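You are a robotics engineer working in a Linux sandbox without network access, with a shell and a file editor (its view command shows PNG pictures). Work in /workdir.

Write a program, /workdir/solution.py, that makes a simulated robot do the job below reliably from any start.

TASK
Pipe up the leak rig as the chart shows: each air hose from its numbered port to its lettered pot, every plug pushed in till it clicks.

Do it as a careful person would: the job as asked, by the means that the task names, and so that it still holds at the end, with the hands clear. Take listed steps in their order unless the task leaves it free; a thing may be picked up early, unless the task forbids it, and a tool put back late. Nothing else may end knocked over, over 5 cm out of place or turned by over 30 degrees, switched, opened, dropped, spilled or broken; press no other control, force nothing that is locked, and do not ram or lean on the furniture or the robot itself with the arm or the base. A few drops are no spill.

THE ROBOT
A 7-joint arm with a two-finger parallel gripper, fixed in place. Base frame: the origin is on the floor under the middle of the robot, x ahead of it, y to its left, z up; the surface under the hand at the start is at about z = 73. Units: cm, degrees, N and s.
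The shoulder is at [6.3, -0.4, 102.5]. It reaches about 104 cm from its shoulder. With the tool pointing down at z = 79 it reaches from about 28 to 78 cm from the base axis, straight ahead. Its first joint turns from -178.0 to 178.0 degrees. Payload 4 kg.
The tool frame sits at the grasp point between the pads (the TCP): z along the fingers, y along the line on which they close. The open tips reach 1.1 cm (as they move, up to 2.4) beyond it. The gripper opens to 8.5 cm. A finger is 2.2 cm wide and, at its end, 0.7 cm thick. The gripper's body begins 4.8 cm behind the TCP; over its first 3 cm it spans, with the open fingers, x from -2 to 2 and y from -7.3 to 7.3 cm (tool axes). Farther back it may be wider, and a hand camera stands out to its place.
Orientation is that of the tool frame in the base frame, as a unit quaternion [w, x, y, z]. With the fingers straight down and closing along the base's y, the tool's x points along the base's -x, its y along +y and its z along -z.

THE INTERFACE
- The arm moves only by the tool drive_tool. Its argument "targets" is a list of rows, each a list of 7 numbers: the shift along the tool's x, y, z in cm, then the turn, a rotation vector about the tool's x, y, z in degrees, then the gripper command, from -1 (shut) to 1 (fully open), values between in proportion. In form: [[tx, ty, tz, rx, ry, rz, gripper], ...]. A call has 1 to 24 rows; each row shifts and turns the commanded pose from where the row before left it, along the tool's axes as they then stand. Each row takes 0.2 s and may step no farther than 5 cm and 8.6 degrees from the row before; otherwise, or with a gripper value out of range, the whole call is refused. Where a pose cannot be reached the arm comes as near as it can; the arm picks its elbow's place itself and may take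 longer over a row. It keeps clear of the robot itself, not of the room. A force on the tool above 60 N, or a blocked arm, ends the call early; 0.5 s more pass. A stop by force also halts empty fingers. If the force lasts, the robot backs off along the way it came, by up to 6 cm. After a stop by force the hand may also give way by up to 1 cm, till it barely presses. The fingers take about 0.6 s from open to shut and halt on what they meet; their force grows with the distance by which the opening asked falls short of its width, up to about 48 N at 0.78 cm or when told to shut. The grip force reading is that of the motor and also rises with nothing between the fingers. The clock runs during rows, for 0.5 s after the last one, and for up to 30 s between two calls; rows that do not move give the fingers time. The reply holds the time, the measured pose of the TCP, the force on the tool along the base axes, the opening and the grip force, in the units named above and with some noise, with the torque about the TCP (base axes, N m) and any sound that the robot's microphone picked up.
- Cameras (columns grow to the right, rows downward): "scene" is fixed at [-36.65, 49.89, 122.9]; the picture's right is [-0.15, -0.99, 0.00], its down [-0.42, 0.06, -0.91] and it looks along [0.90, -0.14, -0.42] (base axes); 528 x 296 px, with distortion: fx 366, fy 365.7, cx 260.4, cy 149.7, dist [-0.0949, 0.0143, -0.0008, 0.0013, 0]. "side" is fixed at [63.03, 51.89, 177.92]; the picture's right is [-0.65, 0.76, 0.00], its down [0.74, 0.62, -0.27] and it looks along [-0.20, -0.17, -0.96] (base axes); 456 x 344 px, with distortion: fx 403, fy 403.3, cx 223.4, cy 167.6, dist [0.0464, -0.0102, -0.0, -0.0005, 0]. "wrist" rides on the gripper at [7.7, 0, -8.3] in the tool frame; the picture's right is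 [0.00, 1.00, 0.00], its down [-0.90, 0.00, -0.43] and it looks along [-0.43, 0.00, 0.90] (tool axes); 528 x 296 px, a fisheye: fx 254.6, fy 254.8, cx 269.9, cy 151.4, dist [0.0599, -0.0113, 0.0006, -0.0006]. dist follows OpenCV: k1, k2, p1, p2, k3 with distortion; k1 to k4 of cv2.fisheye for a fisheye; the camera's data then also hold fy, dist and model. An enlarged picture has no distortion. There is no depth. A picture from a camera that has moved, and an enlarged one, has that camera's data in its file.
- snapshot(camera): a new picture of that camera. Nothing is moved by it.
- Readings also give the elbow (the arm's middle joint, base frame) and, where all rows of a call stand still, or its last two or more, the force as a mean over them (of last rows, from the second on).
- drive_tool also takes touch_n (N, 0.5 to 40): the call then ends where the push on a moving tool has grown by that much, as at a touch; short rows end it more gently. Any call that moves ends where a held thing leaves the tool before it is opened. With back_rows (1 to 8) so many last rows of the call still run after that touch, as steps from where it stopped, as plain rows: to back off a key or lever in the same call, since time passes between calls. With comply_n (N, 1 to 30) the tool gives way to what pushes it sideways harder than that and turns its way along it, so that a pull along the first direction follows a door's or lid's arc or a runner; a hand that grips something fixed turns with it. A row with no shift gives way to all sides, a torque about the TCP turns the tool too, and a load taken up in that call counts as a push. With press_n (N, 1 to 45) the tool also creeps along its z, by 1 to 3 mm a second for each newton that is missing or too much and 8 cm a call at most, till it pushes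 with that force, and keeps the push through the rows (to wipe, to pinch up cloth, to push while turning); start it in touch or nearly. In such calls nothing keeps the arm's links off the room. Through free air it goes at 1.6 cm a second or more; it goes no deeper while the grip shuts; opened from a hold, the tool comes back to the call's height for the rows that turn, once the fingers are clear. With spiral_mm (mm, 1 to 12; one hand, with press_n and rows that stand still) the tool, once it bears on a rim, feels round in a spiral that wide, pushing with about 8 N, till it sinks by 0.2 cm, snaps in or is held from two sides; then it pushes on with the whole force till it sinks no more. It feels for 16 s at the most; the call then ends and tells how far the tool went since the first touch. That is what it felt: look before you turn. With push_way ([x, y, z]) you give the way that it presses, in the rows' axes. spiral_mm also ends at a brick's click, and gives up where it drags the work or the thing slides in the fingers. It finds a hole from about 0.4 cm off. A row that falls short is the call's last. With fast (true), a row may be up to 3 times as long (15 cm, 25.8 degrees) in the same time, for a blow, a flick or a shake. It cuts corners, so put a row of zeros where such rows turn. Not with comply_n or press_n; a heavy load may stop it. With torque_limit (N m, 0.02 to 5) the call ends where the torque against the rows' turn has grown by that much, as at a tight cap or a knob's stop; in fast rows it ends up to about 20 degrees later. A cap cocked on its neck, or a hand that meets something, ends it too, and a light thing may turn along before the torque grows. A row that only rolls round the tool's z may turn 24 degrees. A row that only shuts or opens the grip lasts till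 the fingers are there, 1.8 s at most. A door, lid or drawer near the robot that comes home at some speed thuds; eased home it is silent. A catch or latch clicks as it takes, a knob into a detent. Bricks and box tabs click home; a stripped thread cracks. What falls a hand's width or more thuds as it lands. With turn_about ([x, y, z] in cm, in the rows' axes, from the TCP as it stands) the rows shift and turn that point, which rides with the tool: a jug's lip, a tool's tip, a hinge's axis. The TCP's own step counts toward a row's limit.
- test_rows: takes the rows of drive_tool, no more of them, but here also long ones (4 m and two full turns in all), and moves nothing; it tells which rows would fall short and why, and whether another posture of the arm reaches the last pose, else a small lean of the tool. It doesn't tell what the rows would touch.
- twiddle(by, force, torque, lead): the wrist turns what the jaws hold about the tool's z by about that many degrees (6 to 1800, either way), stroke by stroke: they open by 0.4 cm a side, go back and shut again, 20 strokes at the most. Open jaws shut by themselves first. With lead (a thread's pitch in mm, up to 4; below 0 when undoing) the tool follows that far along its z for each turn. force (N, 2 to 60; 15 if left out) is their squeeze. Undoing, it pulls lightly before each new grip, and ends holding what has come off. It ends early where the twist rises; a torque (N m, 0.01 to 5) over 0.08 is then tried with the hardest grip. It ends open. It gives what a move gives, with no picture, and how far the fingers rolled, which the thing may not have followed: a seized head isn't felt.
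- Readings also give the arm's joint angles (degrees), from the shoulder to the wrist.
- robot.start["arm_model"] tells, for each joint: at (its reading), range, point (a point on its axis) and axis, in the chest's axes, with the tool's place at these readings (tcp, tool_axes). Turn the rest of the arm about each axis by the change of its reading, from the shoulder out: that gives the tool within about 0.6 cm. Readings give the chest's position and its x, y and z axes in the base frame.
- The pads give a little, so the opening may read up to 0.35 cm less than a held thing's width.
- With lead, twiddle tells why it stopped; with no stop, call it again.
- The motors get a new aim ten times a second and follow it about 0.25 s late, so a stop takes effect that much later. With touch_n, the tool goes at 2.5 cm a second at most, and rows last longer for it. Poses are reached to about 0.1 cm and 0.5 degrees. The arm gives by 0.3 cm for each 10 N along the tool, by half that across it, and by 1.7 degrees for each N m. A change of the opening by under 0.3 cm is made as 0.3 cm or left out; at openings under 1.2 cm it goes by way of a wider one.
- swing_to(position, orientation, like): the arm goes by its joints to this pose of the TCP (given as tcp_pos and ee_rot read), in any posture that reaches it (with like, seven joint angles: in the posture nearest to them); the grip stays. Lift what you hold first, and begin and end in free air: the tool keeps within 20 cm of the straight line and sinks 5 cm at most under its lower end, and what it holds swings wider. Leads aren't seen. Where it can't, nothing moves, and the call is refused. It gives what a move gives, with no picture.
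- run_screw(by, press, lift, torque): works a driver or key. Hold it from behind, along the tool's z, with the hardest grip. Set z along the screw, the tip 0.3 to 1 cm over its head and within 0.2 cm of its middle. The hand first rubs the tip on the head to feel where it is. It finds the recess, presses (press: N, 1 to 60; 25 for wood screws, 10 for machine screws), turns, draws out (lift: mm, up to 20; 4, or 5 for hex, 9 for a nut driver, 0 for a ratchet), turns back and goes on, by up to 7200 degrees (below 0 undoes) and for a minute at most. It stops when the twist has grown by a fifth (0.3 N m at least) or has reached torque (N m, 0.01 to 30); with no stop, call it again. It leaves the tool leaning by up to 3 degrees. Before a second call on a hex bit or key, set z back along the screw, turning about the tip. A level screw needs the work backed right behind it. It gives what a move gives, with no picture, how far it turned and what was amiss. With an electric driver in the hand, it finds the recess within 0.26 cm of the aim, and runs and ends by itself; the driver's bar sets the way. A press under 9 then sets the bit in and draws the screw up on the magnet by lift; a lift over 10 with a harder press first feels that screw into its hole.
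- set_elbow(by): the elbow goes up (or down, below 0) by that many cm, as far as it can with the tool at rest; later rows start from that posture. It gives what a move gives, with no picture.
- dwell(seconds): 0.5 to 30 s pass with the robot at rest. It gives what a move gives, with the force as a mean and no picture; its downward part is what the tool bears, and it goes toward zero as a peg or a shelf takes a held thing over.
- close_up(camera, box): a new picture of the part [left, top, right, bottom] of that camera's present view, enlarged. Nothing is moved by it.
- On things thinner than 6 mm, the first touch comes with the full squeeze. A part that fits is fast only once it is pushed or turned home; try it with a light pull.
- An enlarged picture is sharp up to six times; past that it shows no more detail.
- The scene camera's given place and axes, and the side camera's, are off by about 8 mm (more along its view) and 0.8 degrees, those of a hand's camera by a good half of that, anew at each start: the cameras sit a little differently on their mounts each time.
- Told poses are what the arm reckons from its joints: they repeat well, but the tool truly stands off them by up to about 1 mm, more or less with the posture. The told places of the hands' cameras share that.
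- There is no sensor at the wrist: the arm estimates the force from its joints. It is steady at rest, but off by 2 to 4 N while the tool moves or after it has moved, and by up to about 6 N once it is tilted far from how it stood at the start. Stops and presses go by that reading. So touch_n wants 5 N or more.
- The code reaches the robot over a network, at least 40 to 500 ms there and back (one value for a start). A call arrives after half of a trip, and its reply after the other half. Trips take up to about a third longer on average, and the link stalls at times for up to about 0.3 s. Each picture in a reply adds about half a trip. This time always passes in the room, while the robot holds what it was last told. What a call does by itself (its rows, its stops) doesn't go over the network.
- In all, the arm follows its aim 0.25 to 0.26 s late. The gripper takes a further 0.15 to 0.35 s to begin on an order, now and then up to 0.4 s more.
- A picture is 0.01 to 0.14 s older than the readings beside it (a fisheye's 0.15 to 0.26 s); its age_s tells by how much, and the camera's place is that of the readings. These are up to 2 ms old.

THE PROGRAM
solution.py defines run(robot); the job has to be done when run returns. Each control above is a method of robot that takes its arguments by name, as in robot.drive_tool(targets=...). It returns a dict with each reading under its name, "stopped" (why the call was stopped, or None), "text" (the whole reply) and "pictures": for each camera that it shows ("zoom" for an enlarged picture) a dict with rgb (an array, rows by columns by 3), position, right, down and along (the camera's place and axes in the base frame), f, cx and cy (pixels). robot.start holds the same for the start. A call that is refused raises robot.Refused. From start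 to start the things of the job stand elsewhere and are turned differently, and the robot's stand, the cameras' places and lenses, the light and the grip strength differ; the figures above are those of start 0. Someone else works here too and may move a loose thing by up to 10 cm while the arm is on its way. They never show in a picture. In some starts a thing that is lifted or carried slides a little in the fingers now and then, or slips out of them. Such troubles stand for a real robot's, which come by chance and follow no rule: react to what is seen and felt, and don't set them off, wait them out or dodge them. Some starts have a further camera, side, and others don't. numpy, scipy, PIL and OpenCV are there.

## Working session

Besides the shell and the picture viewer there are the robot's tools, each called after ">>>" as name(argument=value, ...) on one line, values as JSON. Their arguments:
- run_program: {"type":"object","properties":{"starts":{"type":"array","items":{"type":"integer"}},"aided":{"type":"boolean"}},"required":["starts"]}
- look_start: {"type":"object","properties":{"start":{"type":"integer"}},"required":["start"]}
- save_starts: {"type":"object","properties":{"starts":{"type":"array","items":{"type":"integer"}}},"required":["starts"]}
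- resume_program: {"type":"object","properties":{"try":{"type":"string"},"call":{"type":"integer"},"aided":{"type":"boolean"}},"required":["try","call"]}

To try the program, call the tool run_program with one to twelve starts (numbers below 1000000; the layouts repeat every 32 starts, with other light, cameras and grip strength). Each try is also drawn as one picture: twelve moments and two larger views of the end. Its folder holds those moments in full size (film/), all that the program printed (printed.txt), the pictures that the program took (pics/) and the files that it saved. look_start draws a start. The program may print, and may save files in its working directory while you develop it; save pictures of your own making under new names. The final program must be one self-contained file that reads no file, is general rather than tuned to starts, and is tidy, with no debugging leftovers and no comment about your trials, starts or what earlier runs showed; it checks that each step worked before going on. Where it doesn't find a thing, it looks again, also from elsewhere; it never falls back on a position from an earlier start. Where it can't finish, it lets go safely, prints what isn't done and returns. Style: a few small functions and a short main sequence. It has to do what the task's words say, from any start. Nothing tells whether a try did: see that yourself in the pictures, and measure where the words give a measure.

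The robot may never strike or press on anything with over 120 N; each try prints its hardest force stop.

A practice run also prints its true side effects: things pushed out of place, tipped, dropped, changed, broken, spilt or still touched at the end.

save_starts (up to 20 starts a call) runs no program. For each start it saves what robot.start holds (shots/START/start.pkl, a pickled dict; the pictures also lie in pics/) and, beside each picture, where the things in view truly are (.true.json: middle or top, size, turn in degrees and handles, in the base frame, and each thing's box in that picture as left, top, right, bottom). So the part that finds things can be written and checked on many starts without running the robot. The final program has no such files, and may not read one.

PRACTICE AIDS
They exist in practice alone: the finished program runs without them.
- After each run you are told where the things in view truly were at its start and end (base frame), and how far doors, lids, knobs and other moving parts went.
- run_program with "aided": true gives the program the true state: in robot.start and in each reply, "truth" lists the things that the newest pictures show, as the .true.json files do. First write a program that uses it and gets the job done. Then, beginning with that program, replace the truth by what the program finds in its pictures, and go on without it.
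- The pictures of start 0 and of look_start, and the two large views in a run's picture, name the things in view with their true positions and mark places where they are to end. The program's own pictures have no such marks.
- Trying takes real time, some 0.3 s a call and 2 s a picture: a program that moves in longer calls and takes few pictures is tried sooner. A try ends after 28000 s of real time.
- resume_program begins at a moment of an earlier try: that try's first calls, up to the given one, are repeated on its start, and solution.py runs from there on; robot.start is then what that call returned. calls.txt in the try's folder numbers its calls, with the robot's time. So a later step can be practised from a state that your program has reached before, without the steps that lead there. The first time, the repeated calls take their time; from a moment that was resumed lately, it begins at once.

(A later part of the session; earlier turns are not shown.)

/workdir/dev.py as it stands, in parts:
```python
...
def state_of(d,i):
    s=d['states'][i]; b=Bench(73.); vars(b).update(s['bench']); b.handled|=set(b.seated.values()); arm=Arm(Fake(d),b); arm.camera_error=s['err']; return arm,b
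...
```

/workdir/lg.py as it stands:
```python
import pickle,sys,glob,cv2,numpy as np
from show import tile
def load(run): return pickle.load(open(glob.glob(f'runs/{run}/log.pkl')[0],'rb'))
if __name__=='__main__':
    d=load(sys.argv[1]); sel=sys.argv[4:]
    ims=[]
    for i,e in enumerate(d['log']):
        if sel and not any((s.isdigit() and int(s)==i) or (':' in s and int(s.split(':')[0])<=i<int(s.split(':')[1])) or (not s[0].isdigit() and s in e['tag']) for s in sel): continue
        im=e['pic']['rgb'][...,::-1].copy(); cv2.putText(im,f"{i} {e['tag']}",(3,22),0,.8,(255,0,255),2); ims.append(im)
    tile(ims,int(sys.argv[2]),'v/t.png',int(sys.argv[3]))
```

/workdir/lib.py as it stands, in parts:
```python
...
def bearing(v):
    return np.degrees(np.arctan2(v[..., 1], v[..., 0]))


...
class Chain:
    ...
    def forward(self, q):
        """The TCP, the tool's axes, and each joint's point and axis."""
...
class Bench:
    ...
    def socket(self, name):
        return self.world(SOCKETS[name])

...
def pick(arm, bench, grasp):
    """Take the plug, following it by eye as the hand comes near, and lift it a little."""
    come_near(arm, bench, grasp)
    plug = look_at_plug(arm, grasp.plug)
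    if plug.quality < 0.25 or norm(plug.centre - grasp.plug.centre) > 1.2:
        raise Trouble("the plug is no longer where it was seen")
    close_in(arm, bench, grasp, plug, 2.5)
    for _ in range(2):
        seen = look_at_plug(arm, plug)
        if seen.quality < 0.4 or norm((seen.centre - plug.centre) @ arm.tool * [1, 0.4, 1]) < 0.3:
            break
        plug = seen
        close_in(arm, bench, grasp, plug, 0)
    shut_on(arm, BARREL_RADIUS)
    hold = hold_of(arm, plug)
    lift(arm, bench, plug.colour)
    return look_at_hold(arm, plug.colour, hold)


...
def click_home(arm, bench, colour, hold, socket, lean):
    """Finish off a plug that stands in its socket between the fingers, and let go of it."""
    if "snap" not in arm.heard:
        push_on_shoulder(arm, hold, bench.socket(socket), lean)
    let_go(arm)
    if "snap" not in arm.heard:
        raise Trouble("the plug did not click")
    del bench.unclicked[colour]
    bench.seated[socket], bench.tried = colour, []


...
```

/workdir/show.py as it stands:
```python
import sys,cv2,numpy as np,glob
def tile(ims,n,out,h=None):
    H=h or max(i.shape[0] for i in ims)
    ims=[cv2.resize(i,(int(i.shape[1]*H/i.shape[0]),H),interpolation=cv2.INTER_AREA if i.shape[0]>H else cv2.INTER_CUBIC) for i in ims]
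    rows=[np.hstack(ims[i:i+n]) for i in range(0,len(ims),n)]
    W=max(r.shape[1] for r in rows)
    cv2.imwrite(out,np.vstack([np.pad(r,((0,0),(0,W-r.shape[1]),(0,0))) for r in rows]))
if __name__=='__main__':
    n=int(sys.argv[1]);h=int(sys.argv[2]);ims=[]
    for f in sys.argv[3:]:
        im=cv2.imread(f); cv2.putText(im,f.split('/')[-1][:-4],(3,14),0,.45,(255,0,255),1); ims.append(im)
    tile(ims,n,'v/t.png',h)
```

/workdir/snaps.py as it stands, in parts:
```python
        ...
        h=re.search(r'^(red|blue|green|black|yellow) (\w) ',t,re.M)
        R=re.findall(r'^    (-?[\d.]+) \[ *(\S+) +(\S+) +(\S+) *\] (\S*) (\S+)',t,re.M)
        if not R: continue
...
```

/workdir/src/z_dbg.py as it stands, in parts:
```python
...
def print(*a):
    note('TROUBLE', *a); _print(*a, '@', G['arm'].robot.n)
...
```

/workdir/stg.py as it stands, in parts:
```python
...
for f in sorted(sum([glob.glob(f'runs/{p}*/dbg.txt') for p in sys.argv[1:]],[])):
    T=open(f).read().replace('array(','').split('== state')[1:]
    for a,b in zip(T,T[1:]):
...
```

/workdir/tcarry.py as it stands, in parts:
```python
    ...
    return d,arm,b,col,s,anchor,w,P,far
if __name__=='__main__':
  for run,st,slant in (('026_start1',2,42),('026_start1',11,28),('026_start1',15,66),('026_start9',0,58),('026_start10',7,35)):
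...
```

View /workdir/v/j.png

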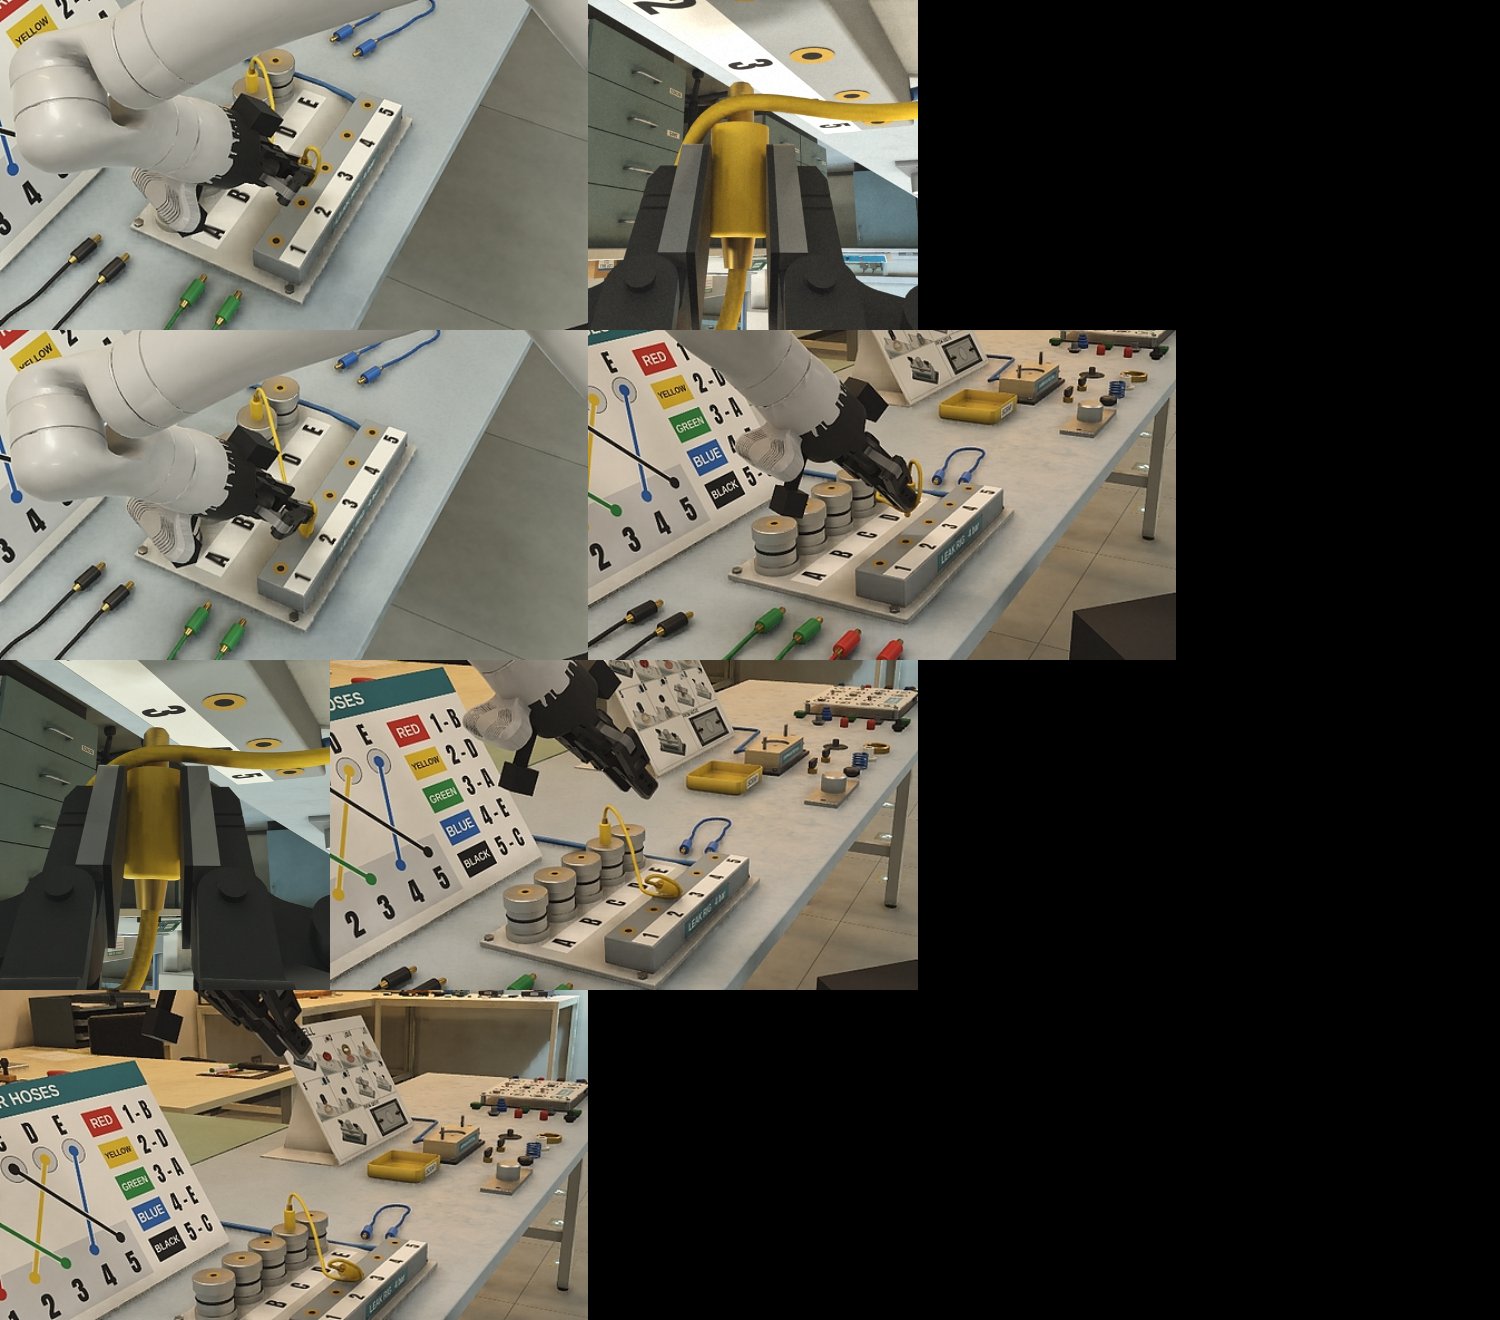

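```bash
cd /workdir && cat > seatpics.py <<'E'
from dev import *
import re
def seats(runs):
    for f in sorted(sum([glob.glob(f'runs/{p}*/log.pkl') for p in runs],[])):
        r=f.split('/')[1]; d=load(r); T=open(f'runs/{r}/dbg.txt').read().split('== state')[1:]
        calls=[s['call'] for s in d['states']]+[10**9]
        for i,t in enumerate(T):
            R=re.findall(r'^    (-?[\d.]+) \[ *(\S+) +(\S+) +(\S+) *\] (\S*) (\S+)',t,re.M)
            L=[e for e in d['log'] if e['tag'].startswith('look_at_hold') and calls[i]<int(e['tag'].split('@')[1])<=calls[i+1]]
            if not R or len(L)<2: continue
            s=[x for x in R if 'snap' in x[4]]
            force=(float(s[0][3])+(20 if float(s[0][5])<1.2 else 0)) if s else (99 if 'did not click' in t else -1)
            yield r,i,d,d['states'][i]['args'],L[-1],force
def sheet(items,path,S=215,n=7):
    ims=[]
    for im,txt in items:
        im=cv2.resize(np.ascontiguousarray(im[...,::-1].astype(np.uint8)),(S,S),interpolation=cv2.INTER_AREA); cv2.putText(im,txt,(2,S-6),0,.48,(255,0,255),2); ims.append(im)
    ims+=[np.zeros((S,S,3),np.uint8)]*(-len(ims)%n)
    cv2.imwrite(path,np.vstack([np.hstack(ims[k:k+n]) for k in range(0,len(ims),n)]))
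if __name__=='__main__':
    it=[(e['pic']['rgb'],f"{r[-4:]}:{i} {a[1]}{'*' if a[2] else ''} {F:.0f}") for r,i,d,a,e,F in seats(sys.argv[1:]) if F>=36 or F<0 or (r[-4:],a[1]) in (('1009','3'),('1023','A'))]
    sheet(it,'v/j.png'); print(len(it))
E
python3 seatpics.py 031 032
```

```text
21
```

View /workdir/v/j.png

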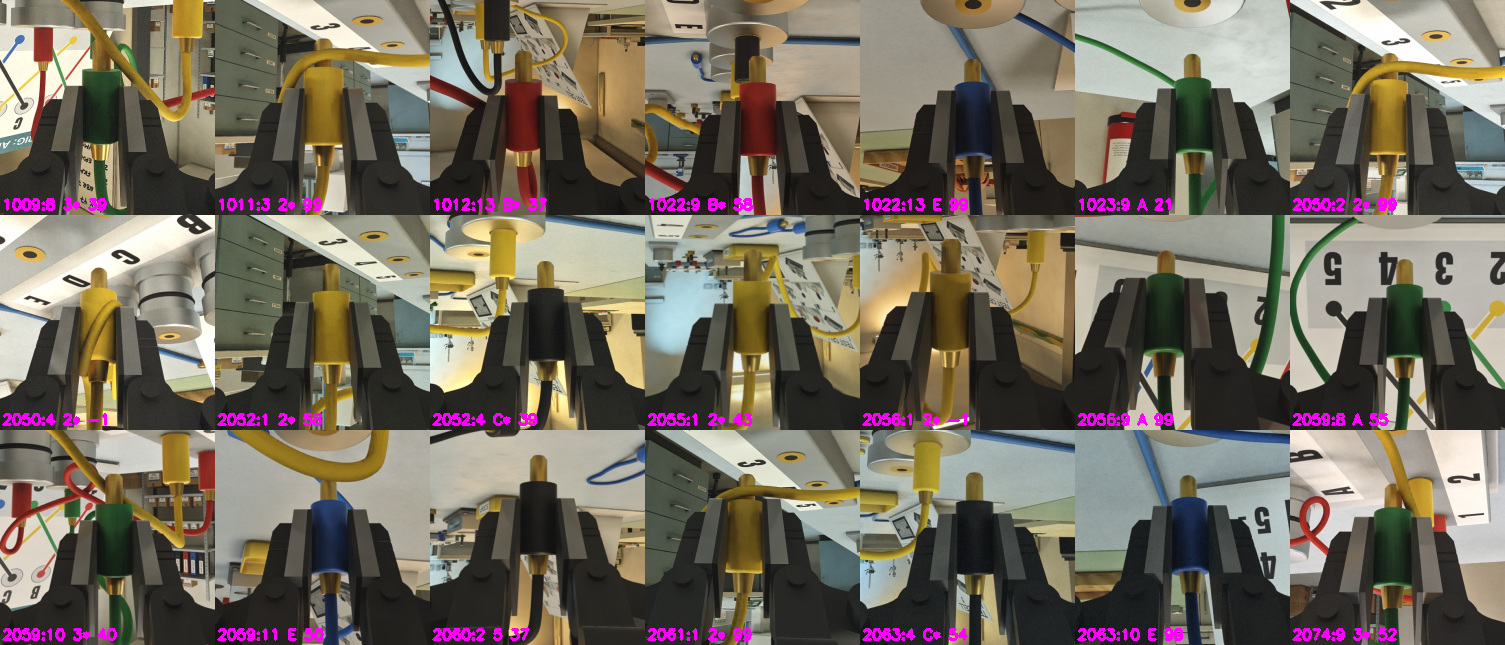

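```bash
cd /workdir && cat > twist.py <<'E'
from seatpics import *
rows={}; pics={}
for r,i,d,a,e,F in seats(sys.argv[1:]):
    if not a[2]: continue
    calls=[s['call'] for s in d['states']]+[10**9]
    L=[x for x in d['log'] if x['tag'].startswith('look_at_hold') and calls[i]<int(x['tag'].split('@')[1])<=calls[i+1]]
    arm,b=state_of(d,i); q0,q1=L[0]['q'],L[-1]['q']
    ax=L[-1]['tool'].T@-UP
    Q=np.linspace(q0,q1,40); tcp,tool,_,_=arm.chain.forward(Q)
    an=b.socket(a[2]); b0,b1=bearing(tcp[0]-an),bearing(tcp[-1]-an); dth=(b1-b0+180)%360-180
    yaw=np.degrees(np.unwrap(np.radians(bearing(tool[:,:,1])))); dy=yaw[-1]-yaw[0]
    lean=bearing(-tool[-1,:,2]@b.axes)
    n=sum(1 for s in d['states'][:i] if s['args'][:2]==a[:2])
    rows.setdefault(a[0]+a[1],[]).append((round(dy-2*dth),round(dy),round(dth),round(lean),n,F,r[-4:]))
    pics.setdefault(a[0]+a[1],[]).append((dy-2*dth,e['pic']['rgb'],f"{r[-4:]} tw{dy-2*dth:.0f} l{lean:.0f} F{F:.0f}"))
for k,v in rows.items():
    print(k,' | '.join(' '.join(map(str,x)) for x in sorted(v)))
    sheet([p[1:] for p in sorted(pics[k],key=lambda p:p[0])],f'v/tw_{k}.png')
E
python3 twist.py 031 032
```

```text
yellow2 107 114 4 -145 3 29.6 1011 | 133 141 4 -135 3 -1 2050 | 204 171 -16 154 2 25.0 2061 | 215 62 -77 -114 10 22.2 1012 | 237 4 -117 -35 4 27.8 1022 | 249 17 -116 -25 4 29.5 1019 | 423 231 -96 155 0 57.5 2052 | 436 200 -118 156 0 16.6 2063 | 436 205 -115 155 0 99 2061 | 453 209 -122 155 1 99 2050 | 453 211 -121 -165 1 23.5 2056 | 460 214 -123 164 0 21.4 2060 | 463 201 -131 165 2 20.0 1023 | 467 202 -132 154 2 99 1011 | 471 219 -126 165 2 31.8 1017 | 471 222 -124 176 0 21.3 2074 | 476 229 -124 -175 0 29.6 1009 | 481 260 -111 -165 0 27.3 1008 | 484 293 -95 -115 8 25.8 2050 | 487 247 -120 -165 0 23.0 1016 | 488 230 -129 -175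 2 32.4 1020 | 490 235 -128 -175 1 27.8 1013 | 492 243 -124 -165 0 43.3 2055 | 492 257 -118 -156 0 33.2 2059 | 499 241 -129 -165 1 22.6 1015 | 502 262 -120 -165 1 24.9 2054 | 504 282 -111 -135 3 22.5 2070 | 505 261 -122 -155 0 24.1 2048 | 507 263 -122 -155 0 -1 2056
blackC -480 -166 157 -145 0 26.8 2050 | -473 -194 140 -145 0 22.6 2055 | -134 171 153 -155 0 21.4 2070 | -123 174 148 -155 0 18.2 1022 | -119 170 145 -155 0 19.0 1017 | -113 171 142 -155 0 28.1 1009 | -111 156 134 -155 1 20.3 1008 | -105 163 134 -146 0 27.6 2060 | -100 163 132 -155 0 54.0 2063 | -92 167 129 -144 1 30.8 1016 | -89 149 119 -155 2 23.7 1011 | -89 151 120 -145 0 25.1 1020 | -44 198 121 -155 1 24.4 1015 | -40 220 130 -155 0 39.1 2052 | -6 230 118 -156 0 32.3 2059 | -1 221 111 -154 0 18.0 1012 | -1 225 113 -155 0 22.8 1023 | 2 195 97 -155 0 24.4 2054 | 14 218 102 -155 0 23.8 2056 | 15 217 101 -155 0 31.4 1013 | 29 211 91 -154 0 31.0 2074 | 32 209 88 -155 2 18.2 2048
redB -52 -183 -65 -26 0 29.4 1019 | 53 -87 -70 15 0 29.4 2052 | 95 -151 -123 15 0 23.1 1008 | 105 3 -51 175 1 17.1 2061 | 113 21 -46 -175 0 31.1 1009 | 126 36 -45 -176 4 31.9 2070 | 141 36 -53 -175 0 16.5 2063 | 152 26 -63 -175 0 57.6 1022 | 159 24 -68 -175 0 24.1 1020 | 160 23 -69 -175 0 32.8 2048 | 170 29 -71 -165 0 22.8 1013 | 205 -31 -118 -164 0 37.1 1012 | 207 -38 -122 -166 0 18.6 2059 | 211 -17 -114 -155 1 21.0 1015 | 218 -15 -117 -155 0 21.8 1016 | 228 67 -81 175 0 19.3 2050 | 231 32 -100 164 0 32.9 2060 | 242 10 -116 -175 0 21.2 2055 | 248 -67 -158 -164 1 33.0 2074 | 257 46 -106 -155 0 30.6 2056 | 261 15 -123 -175 0 21.6 2054 | 265 29 -118 175 0 24.8 1023 | 279 55 -112 -175 0 23.3 1011 | 288 32 -128 175 0 21.7 1017
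green3 -546 -236 155 -25 0 15.7 1008 | -536 -236 150 -35 0 18.2 1020 | -527 -258 134 -45 0 20.4 1022 | -521 -252 135 -45 0 22.1 2054 | -520 -253 133 -34 1 19.2 1012 | -514 -281 116 -45 0 39.3 1009 | -511 -300 106 -36 1 39.8 2059 | -508 -279 115 -45 0 35.2 2050 | -507 -282 113 -45 0 26.6 2048 | -506 -298 104 -35 1 26.0 2063 | -505 -282 111 -45 0 35.6 1013 | -494 -192 151 -45 0 25.8 2056 | -456 -176 140 -25 0 19.8 2061 | -451 -141 155 -25 0 30.5 1023 | -431 -139 146 -14 0 51.6 2074 | -428 -220 104 -45 0 17.0 1017 | -424 -196 114 -25 0 35.7 2055 | -421 -192 115 -45 1 24.1 2070 | -416 -185 116 15 3 26.5 1015 | -407 -210 99 -35 0 23.7 1016 | -392 -208 92 -36 0 30.1 2060 | -363 -219 72 -26 0 18.2 1011 | -190 47 118 -165 0 30.2 2052 | -179 44 111 -116 3 35.5 1019
blue4 56 -66 -61 -65 0 21.4 2052 | 107 -107 -107 -65 0 28.7 2048 | 117 -116 -117 -85 0 16.1 2056 | 123 -78 -100 -65 0 19.1 2074 | 142 -144 -143 -65 0 22.3 2063 | 151 5 -73 -66 0 26.4 2070 | 155 -61 -108 -114 1 27.3 1016 | 157 -37 -97 -15 4 23.3 2061 | 164 -12 -88 -65 1 18.3 2050 | 167 6 -81 -76 1 32.9 2059 | 171 -3 -87 -75 1 19.1 1013 | 178 -3 -90 -65 1 23.7 1022 | 195 -23 -109 -65 1 16.9 1015 | 196 -21 -109 -64 0 23.8 1012 | 204 -61 -132 -65 0 32.1 1017 | 204 10 -97 -65 1 22.5 2054 | 205 19 -93 -26 1 22.8 1019 | 213 -45 -129 -66 1 30.5 1020 | 330 166 -82 -165 0 23.0 1023 | 337 211 -63 -155 0 23.2 1011 | 355 175 -90 -166 1 23.2 2060 | 403 148 -128 -155 0 23.7 1009 | 424 229 -98 -115 0 32.2 1008 | 444 292 -76 -114 2 18.8 2055
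```

View /workdir/v/tw_yellow2.png

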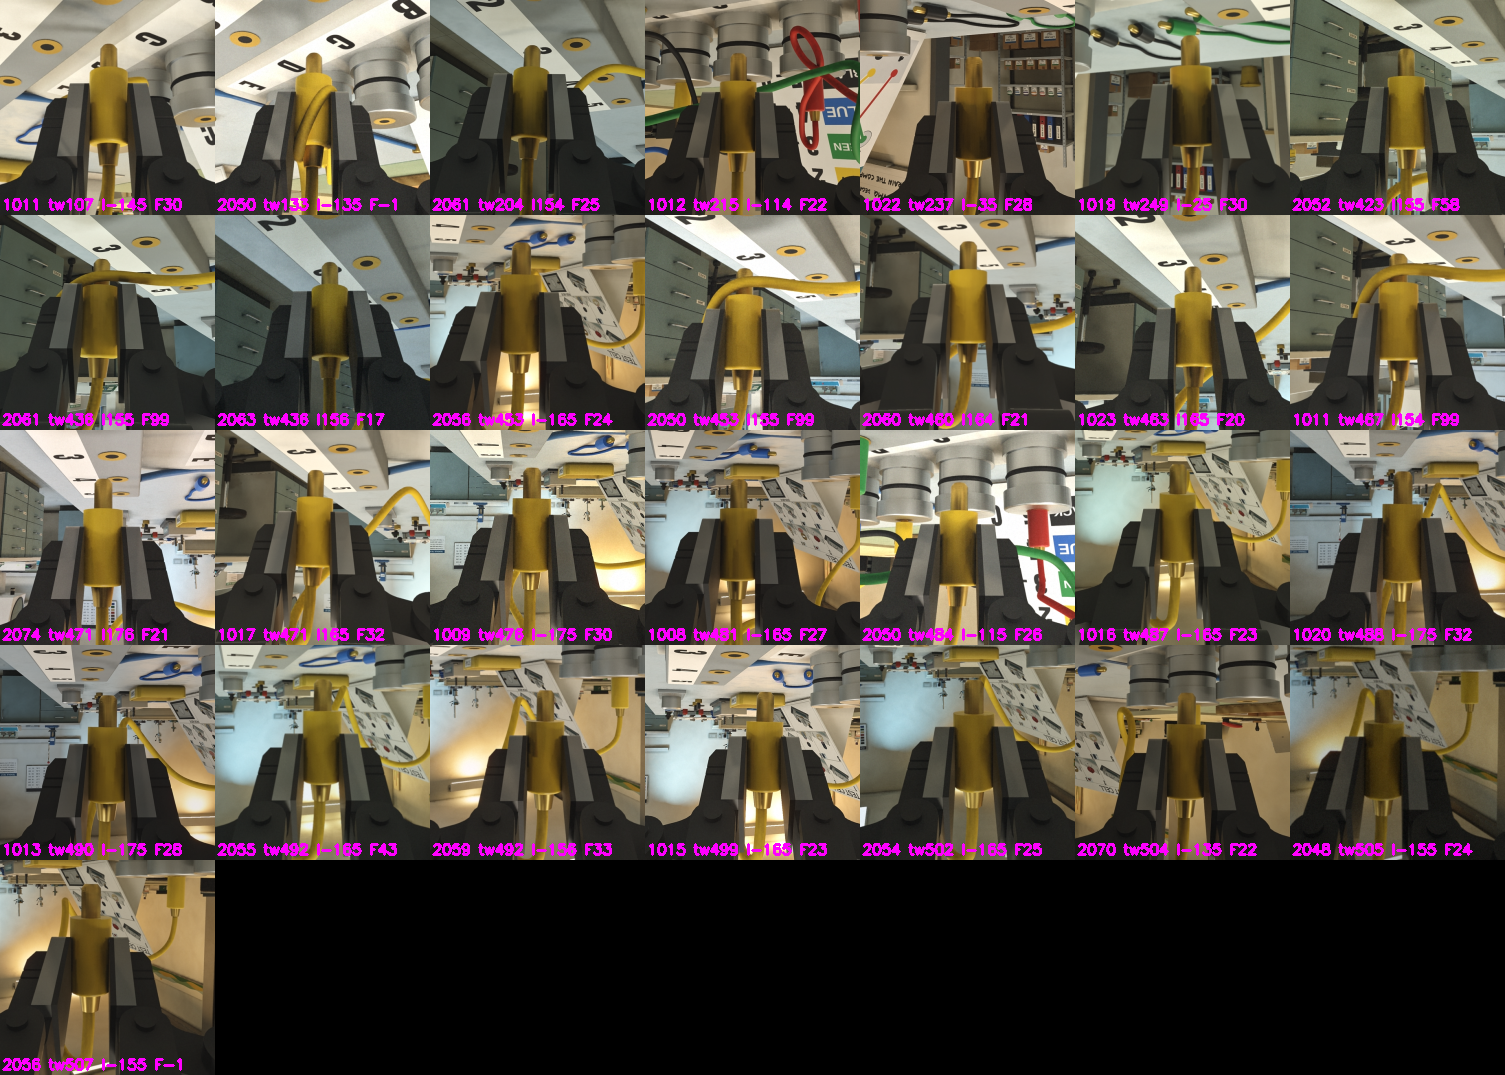

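```bash
cd /workdir && for r in 032_start2052 032_start2055; do awk '/== state 1 /,/== state 2 /' runs/$r/dbg.txt | cut -c1-100 | tail -62 | grep -v look | awk '{printf "%s %s%s%s | ", $1,$4,$5,$6}'; echo; python3 - <<E
from lg import load
d=load('$r'); print([e['tag'] for e in d['log'] if 'hold' in e['tag']][:4])
E
done
```

```text
== call137t=225 | yellow -0.89,0.77]),array([ | fetch None | short 0.01][3.30.2 | lean 0.]far | carry room4.4mast | -0.21 0.]1.47 | -0.01 0.1-0.1]1.47 | 0.16 -1.42.] | 0.24 -1.45.] | 0.24 -1.45.] | 0.31 7.9]1.47 | 0.32 9.5]1.47 | 0.55 10.3]1.47 | 0.57 14.1]1.47 | rock  | 0.57 14.1]1.47 | 0.62 18.9]1.47 | 0.62 18.9]1.47 | 0.64 24.8]1.47 | 0.77 28.5]1.47 | 0.79 34.5]1.47 | 1.04 -0.136.2]1.47 | 1.24 36.]1.47 | 1.48 38.3]1.47 | 1.47 44.8]1.47 | 0.25 0.]0.92 | 0.47 -0.60.7]0.92 | 0.64 -1.73.2]0.92 | 0.62 -1.53.8]0.76 | 0.62 -0.77.6]0.76 | 0.62 11.7]0.76 | 0.62 16.]0.76 | 0.62 21.9]0.76 | 0.63 27.5]0.76 | 0.63 33.6]0.76 | 0.64 39.5]0.76 | heard 211 | 1.0 37.5]snap0.76 | home 0.02-0.05-0.12] | home 0.090.01-0.13] | == call229t=364 | 
['look_at_hold@96', 'look_at_hold@115', 'look_at_hold@164', 'look_at_hold@177']
yellow 9.7,0.93]), | fetch None | short -0.14-0.5] | lean 0.]far | carry room4.5mast | -0.17 0.]1.48 | 0.03 -0.5-0.8]1.48 | 0.12 0.7]1.48 | 0.12 -0.24.4]1.48 | 0.12 -0.24.4]1.48 | 0.12 7.9]1.48 | 0.12 11.4]1.48 | 0.12 15.6]1.48 | -0.2 0.]1.48 | 0.01 0.3]1.48 | 0.16 -1.22.1]1.48 | 0.16 -2.36.2]1.48 | 0.16 -2.36.2]1.48 | 0.15 -0.810.3]1.48 | 0.15 0.513.9]1.48 | -0.19 0.]1.48 | 0.04 -0.50.6]1.48 | 0.22 0.1]1.48 | 0.3 1.5]1.48 | 0.35 4.2]1.48 | 0.35 4.2]1.48 | 0.4 6.6]1.48 | 0.42 9.5]1.48 | 0.47 12.6]1.48 | rock  | 0.49 -0.113.] | 0.61 0.714.1]1.48 | 0.62 20.6]1.48 | 0.62 20.6]1.48 | 0.62 25.9]1.48 | 0.62 30.9]1.48 | 0.63 36.2]1.48 | 0.76 39.6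]1.48 | 1.02 40.4]1.48 | 1.25 40.7]1.48 | 1.47 42.6]1.48 | 2.0 38.8]1.44 | 0.28 0.]1.0 | 0.49 0.4]1.0 | 0.54 3.1]1.0 | 0.53 3.8]0.68 | 0.53 7.1]0.68 | 0.53 10.8]0.68 | 0.53 13.9]0.68 | 0.54 18.8]0.68 | 0.61 24.5]0.68 | heard 236 | 1.01 23.3]snap0.68 | 1.02 28.6]snap0.68 | 1.01 34.]snap | home -0.03-0.06][-0.02 | home 0.030.07-0.1 | == call257t=421 | 
['look_at_hold@98', 'look_at_hold@117', 'look_at_hold@168', 'look_at_hold@185']
```

>>> resume_program(try="032_start2052", call=191)

```text
start 2052: the program ran to its end; ended at 322 s after 6 calls; force stops 0; side effects: lr yellow hose a is still touched; picture: runs/037_start2052/film.png
truly, at the start (base frame, cm): air hose middle [13.0, 45.8, 73.3]; hose plug middle [18.4, 37.7, 73.7], turned 61.0 degrees; hose plug middle [21.4, 40.9, 73.7], turned 73.0 degrees; air hose middle [56.2, 0.4, 73.3]; hose plug middle [49.9, 7.8, 73.7], turned -165.0 degrees; hose plug middle [53.8, 9.9, 73.7], turned 61.0 degrees; air hose middle [16.0, 54.3, 73.3]; hose plug middle [21.9, 46.6, 73.7], turned 86.0 degrees; hose plug middle [24.7, 50.0, 73.7], turned 138.0 degrees; air hose middle [71.7, 14.3, 73.3]; hose plug middle [62.1, 15.7, 73.7], turned -163.0 degrees; hose plug middle [63.7, 19.8, 73.7], turned 81.0 degrees; air hose middle [27.0, 58.6, 73.3]; hose plug middle [32.4, 50.6, 73.7], turned 82.0 degrees; hose plug middle [35.4, 53.8, 73.7], turned 135.0 degrees
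truly, at the end (base frame, cm): air hose middle [13.0, 45.8, 73.3]; hose plug middle [18.4, 37.7, 73.7], turned 61.0 degrees; hose plug middle [21.4, 40.9, 73.7], turned 73.0 degrees; air hose middle [43.1, 27.5, 83.9]; hose plug middle [34.6, 30.4, 78.1], turned -28.0 degrees; hose plug middle [52.3, 31.1, 80.1], turned -71.0 degrees; air hose middle [16.0, 54.3, 73.3]; hose plug middle [21.9, 46.6, 73.7], turned 86.0 degrees; hose plug middle [24.7, 50.0, 73.7], turned 138.0 degrees; air hose middle [71.7, 14.3, 73.3]; hose plug middle [62.1, 15.7, 73.7], turned -163.0 degrees; hose plug middle [63.7, 19.8, 73.7], turned 81.0 degrees; air hose middle [27.0, 58.6, 73.3]; hose plug middle [32.4, 50.6, 73.7], turned 82.0 degrees; hose plug middle [35.4, 53.8, 73.7], turned 135.0 degrees; hose chart middle [47.5, 63.0, 86.3], turned -43.0 degrees
[2.2, -1.0, 35.8] 1.47
0.15 [ 0.    0.01 -0.02] [2.14, -0.88, 35.64] None None
0.3 [-0.01  0.01 -0.06] [1.82, -2.44, 33.1] None None
0.45 [-0.02  0.06 -0.53] [2.97, 1.28, 21.33] snap None
 down [-0.03  0.06 -0.53] [2.49, 0.55, 27.21] None None
 down [-0.03  0.08 -0.55] [1.85, -0.24, 33.74] None None
0.6 [-0.03  0.08 -0.63] [-0.35, -0.59, 33.26] None None
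```

>>> resume_program(try="032_start2055", call=216)

```text
start 2055: the program ran to its end; ended at 371 s after 7 calls; force stops 0; side effects: lr yellow hose b is still touched; picture: runs/038_start2055/film.png
truly, at the start (base frame, cm): air hose middle [3.9, 62.9, 73.3]; hose plug middle [10.3, 55.6, 73.7], turned 69.0 degrees; hose plug middle [12.8, 59.2, 73.7], turned 81.0 degrees; air hose middle [56.4, 17.8, 73.3]; hose plug middle [48.7, 23.7, 73.7], turned -152.0 degrees; hose plug middle [52.1, 26.5, 73.7], turned 73.0 degrees; air hose middle [13.7, 69.5, 73.3]; hose plug middle [18.0, 60.8, 73.7], turned 75.0 degrees; hose plug middle [21.4, 63.5, 73.7], turned 127.0 degrees; air hose middle [63.3, 25.1, 73.3]; hose plug middle [56.5, 32.0, 73.7], turned 159.0 degrees; hose plug middle [60.2, 34.3, 73.7], turned 44.0 degrees; air hose middle [19.9, 73.9, 73.3]; hose plug middle [25.1, 65.8, 73.7], turned 81.0 degrees; hose plug middle [28.2, 68.9, 73.7], turned 134.0 degrees
truly, at the end (base frame, cm): air hose middle [3.9, 62.9, 73.3]; hose plug middle [10.3, 55.6, 73.7], turned 69.0 degrees; hose plug middle [12.8, 59.2, 73.7], turned 81.0 degrees; air hose middle [36.2, 42.6, 81.3]; hose plug middle [45.2, 45.3, 80.1], turned -52.0 degrees; hose plug middle [27.6, 44.6, 78.1], turned -157.0 degrees; air hose middle [13.7, 69.5, 73.3]; hose plug middle [18.0, 60.8, 73.7], turned 75.0 degrees; hose plug middle [21.4, 63.5, 73.7], turned 127.0 degrees; air hose middle [63.3, 25.1, 73.3]; hose plug middle [56.5, 32.0, 73.7], turned 178.0 degrees; hose plug middle [60.2, 34.3, 73.7], turned 50.0 degrees; air hose middle [19.9, 73.9, 73.3]; hose plug middle [25.1, 65.8, 73.7], turned 81.0 degrees; hose plug middle [28.2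, 68.9, 73.7], turned 134.0 degrees; hose chart middle [48.4, 70.6, 86.3], turned -37.0 degrees
[-2.1, -2.4, 30.2] 1.48
0.15 [ 0.    0.   -0.01] [-1.93, -2.69, 30.04] None None
0.3 [-0.05  0.02 -0.04] [-3.38, -3.01, 29.27] None None
 down [-0.06  0.03 -0.08] [-4.15, -4.0, 34.27] None None
0.45 [-0.39  0.18 -0.7 ] [-6.22, 0.88, 23.4] snap None
 down [-0.4   0.19 -0.72] [-6.83, 0.16, 28.54] None None
 down [-0.42  0.2  -0.74] [-7.73, -0.65, 34.11] None None
0.6 [-0.46  0.23 -0.81] [-9.98, -0.86, 32.75] None None
```

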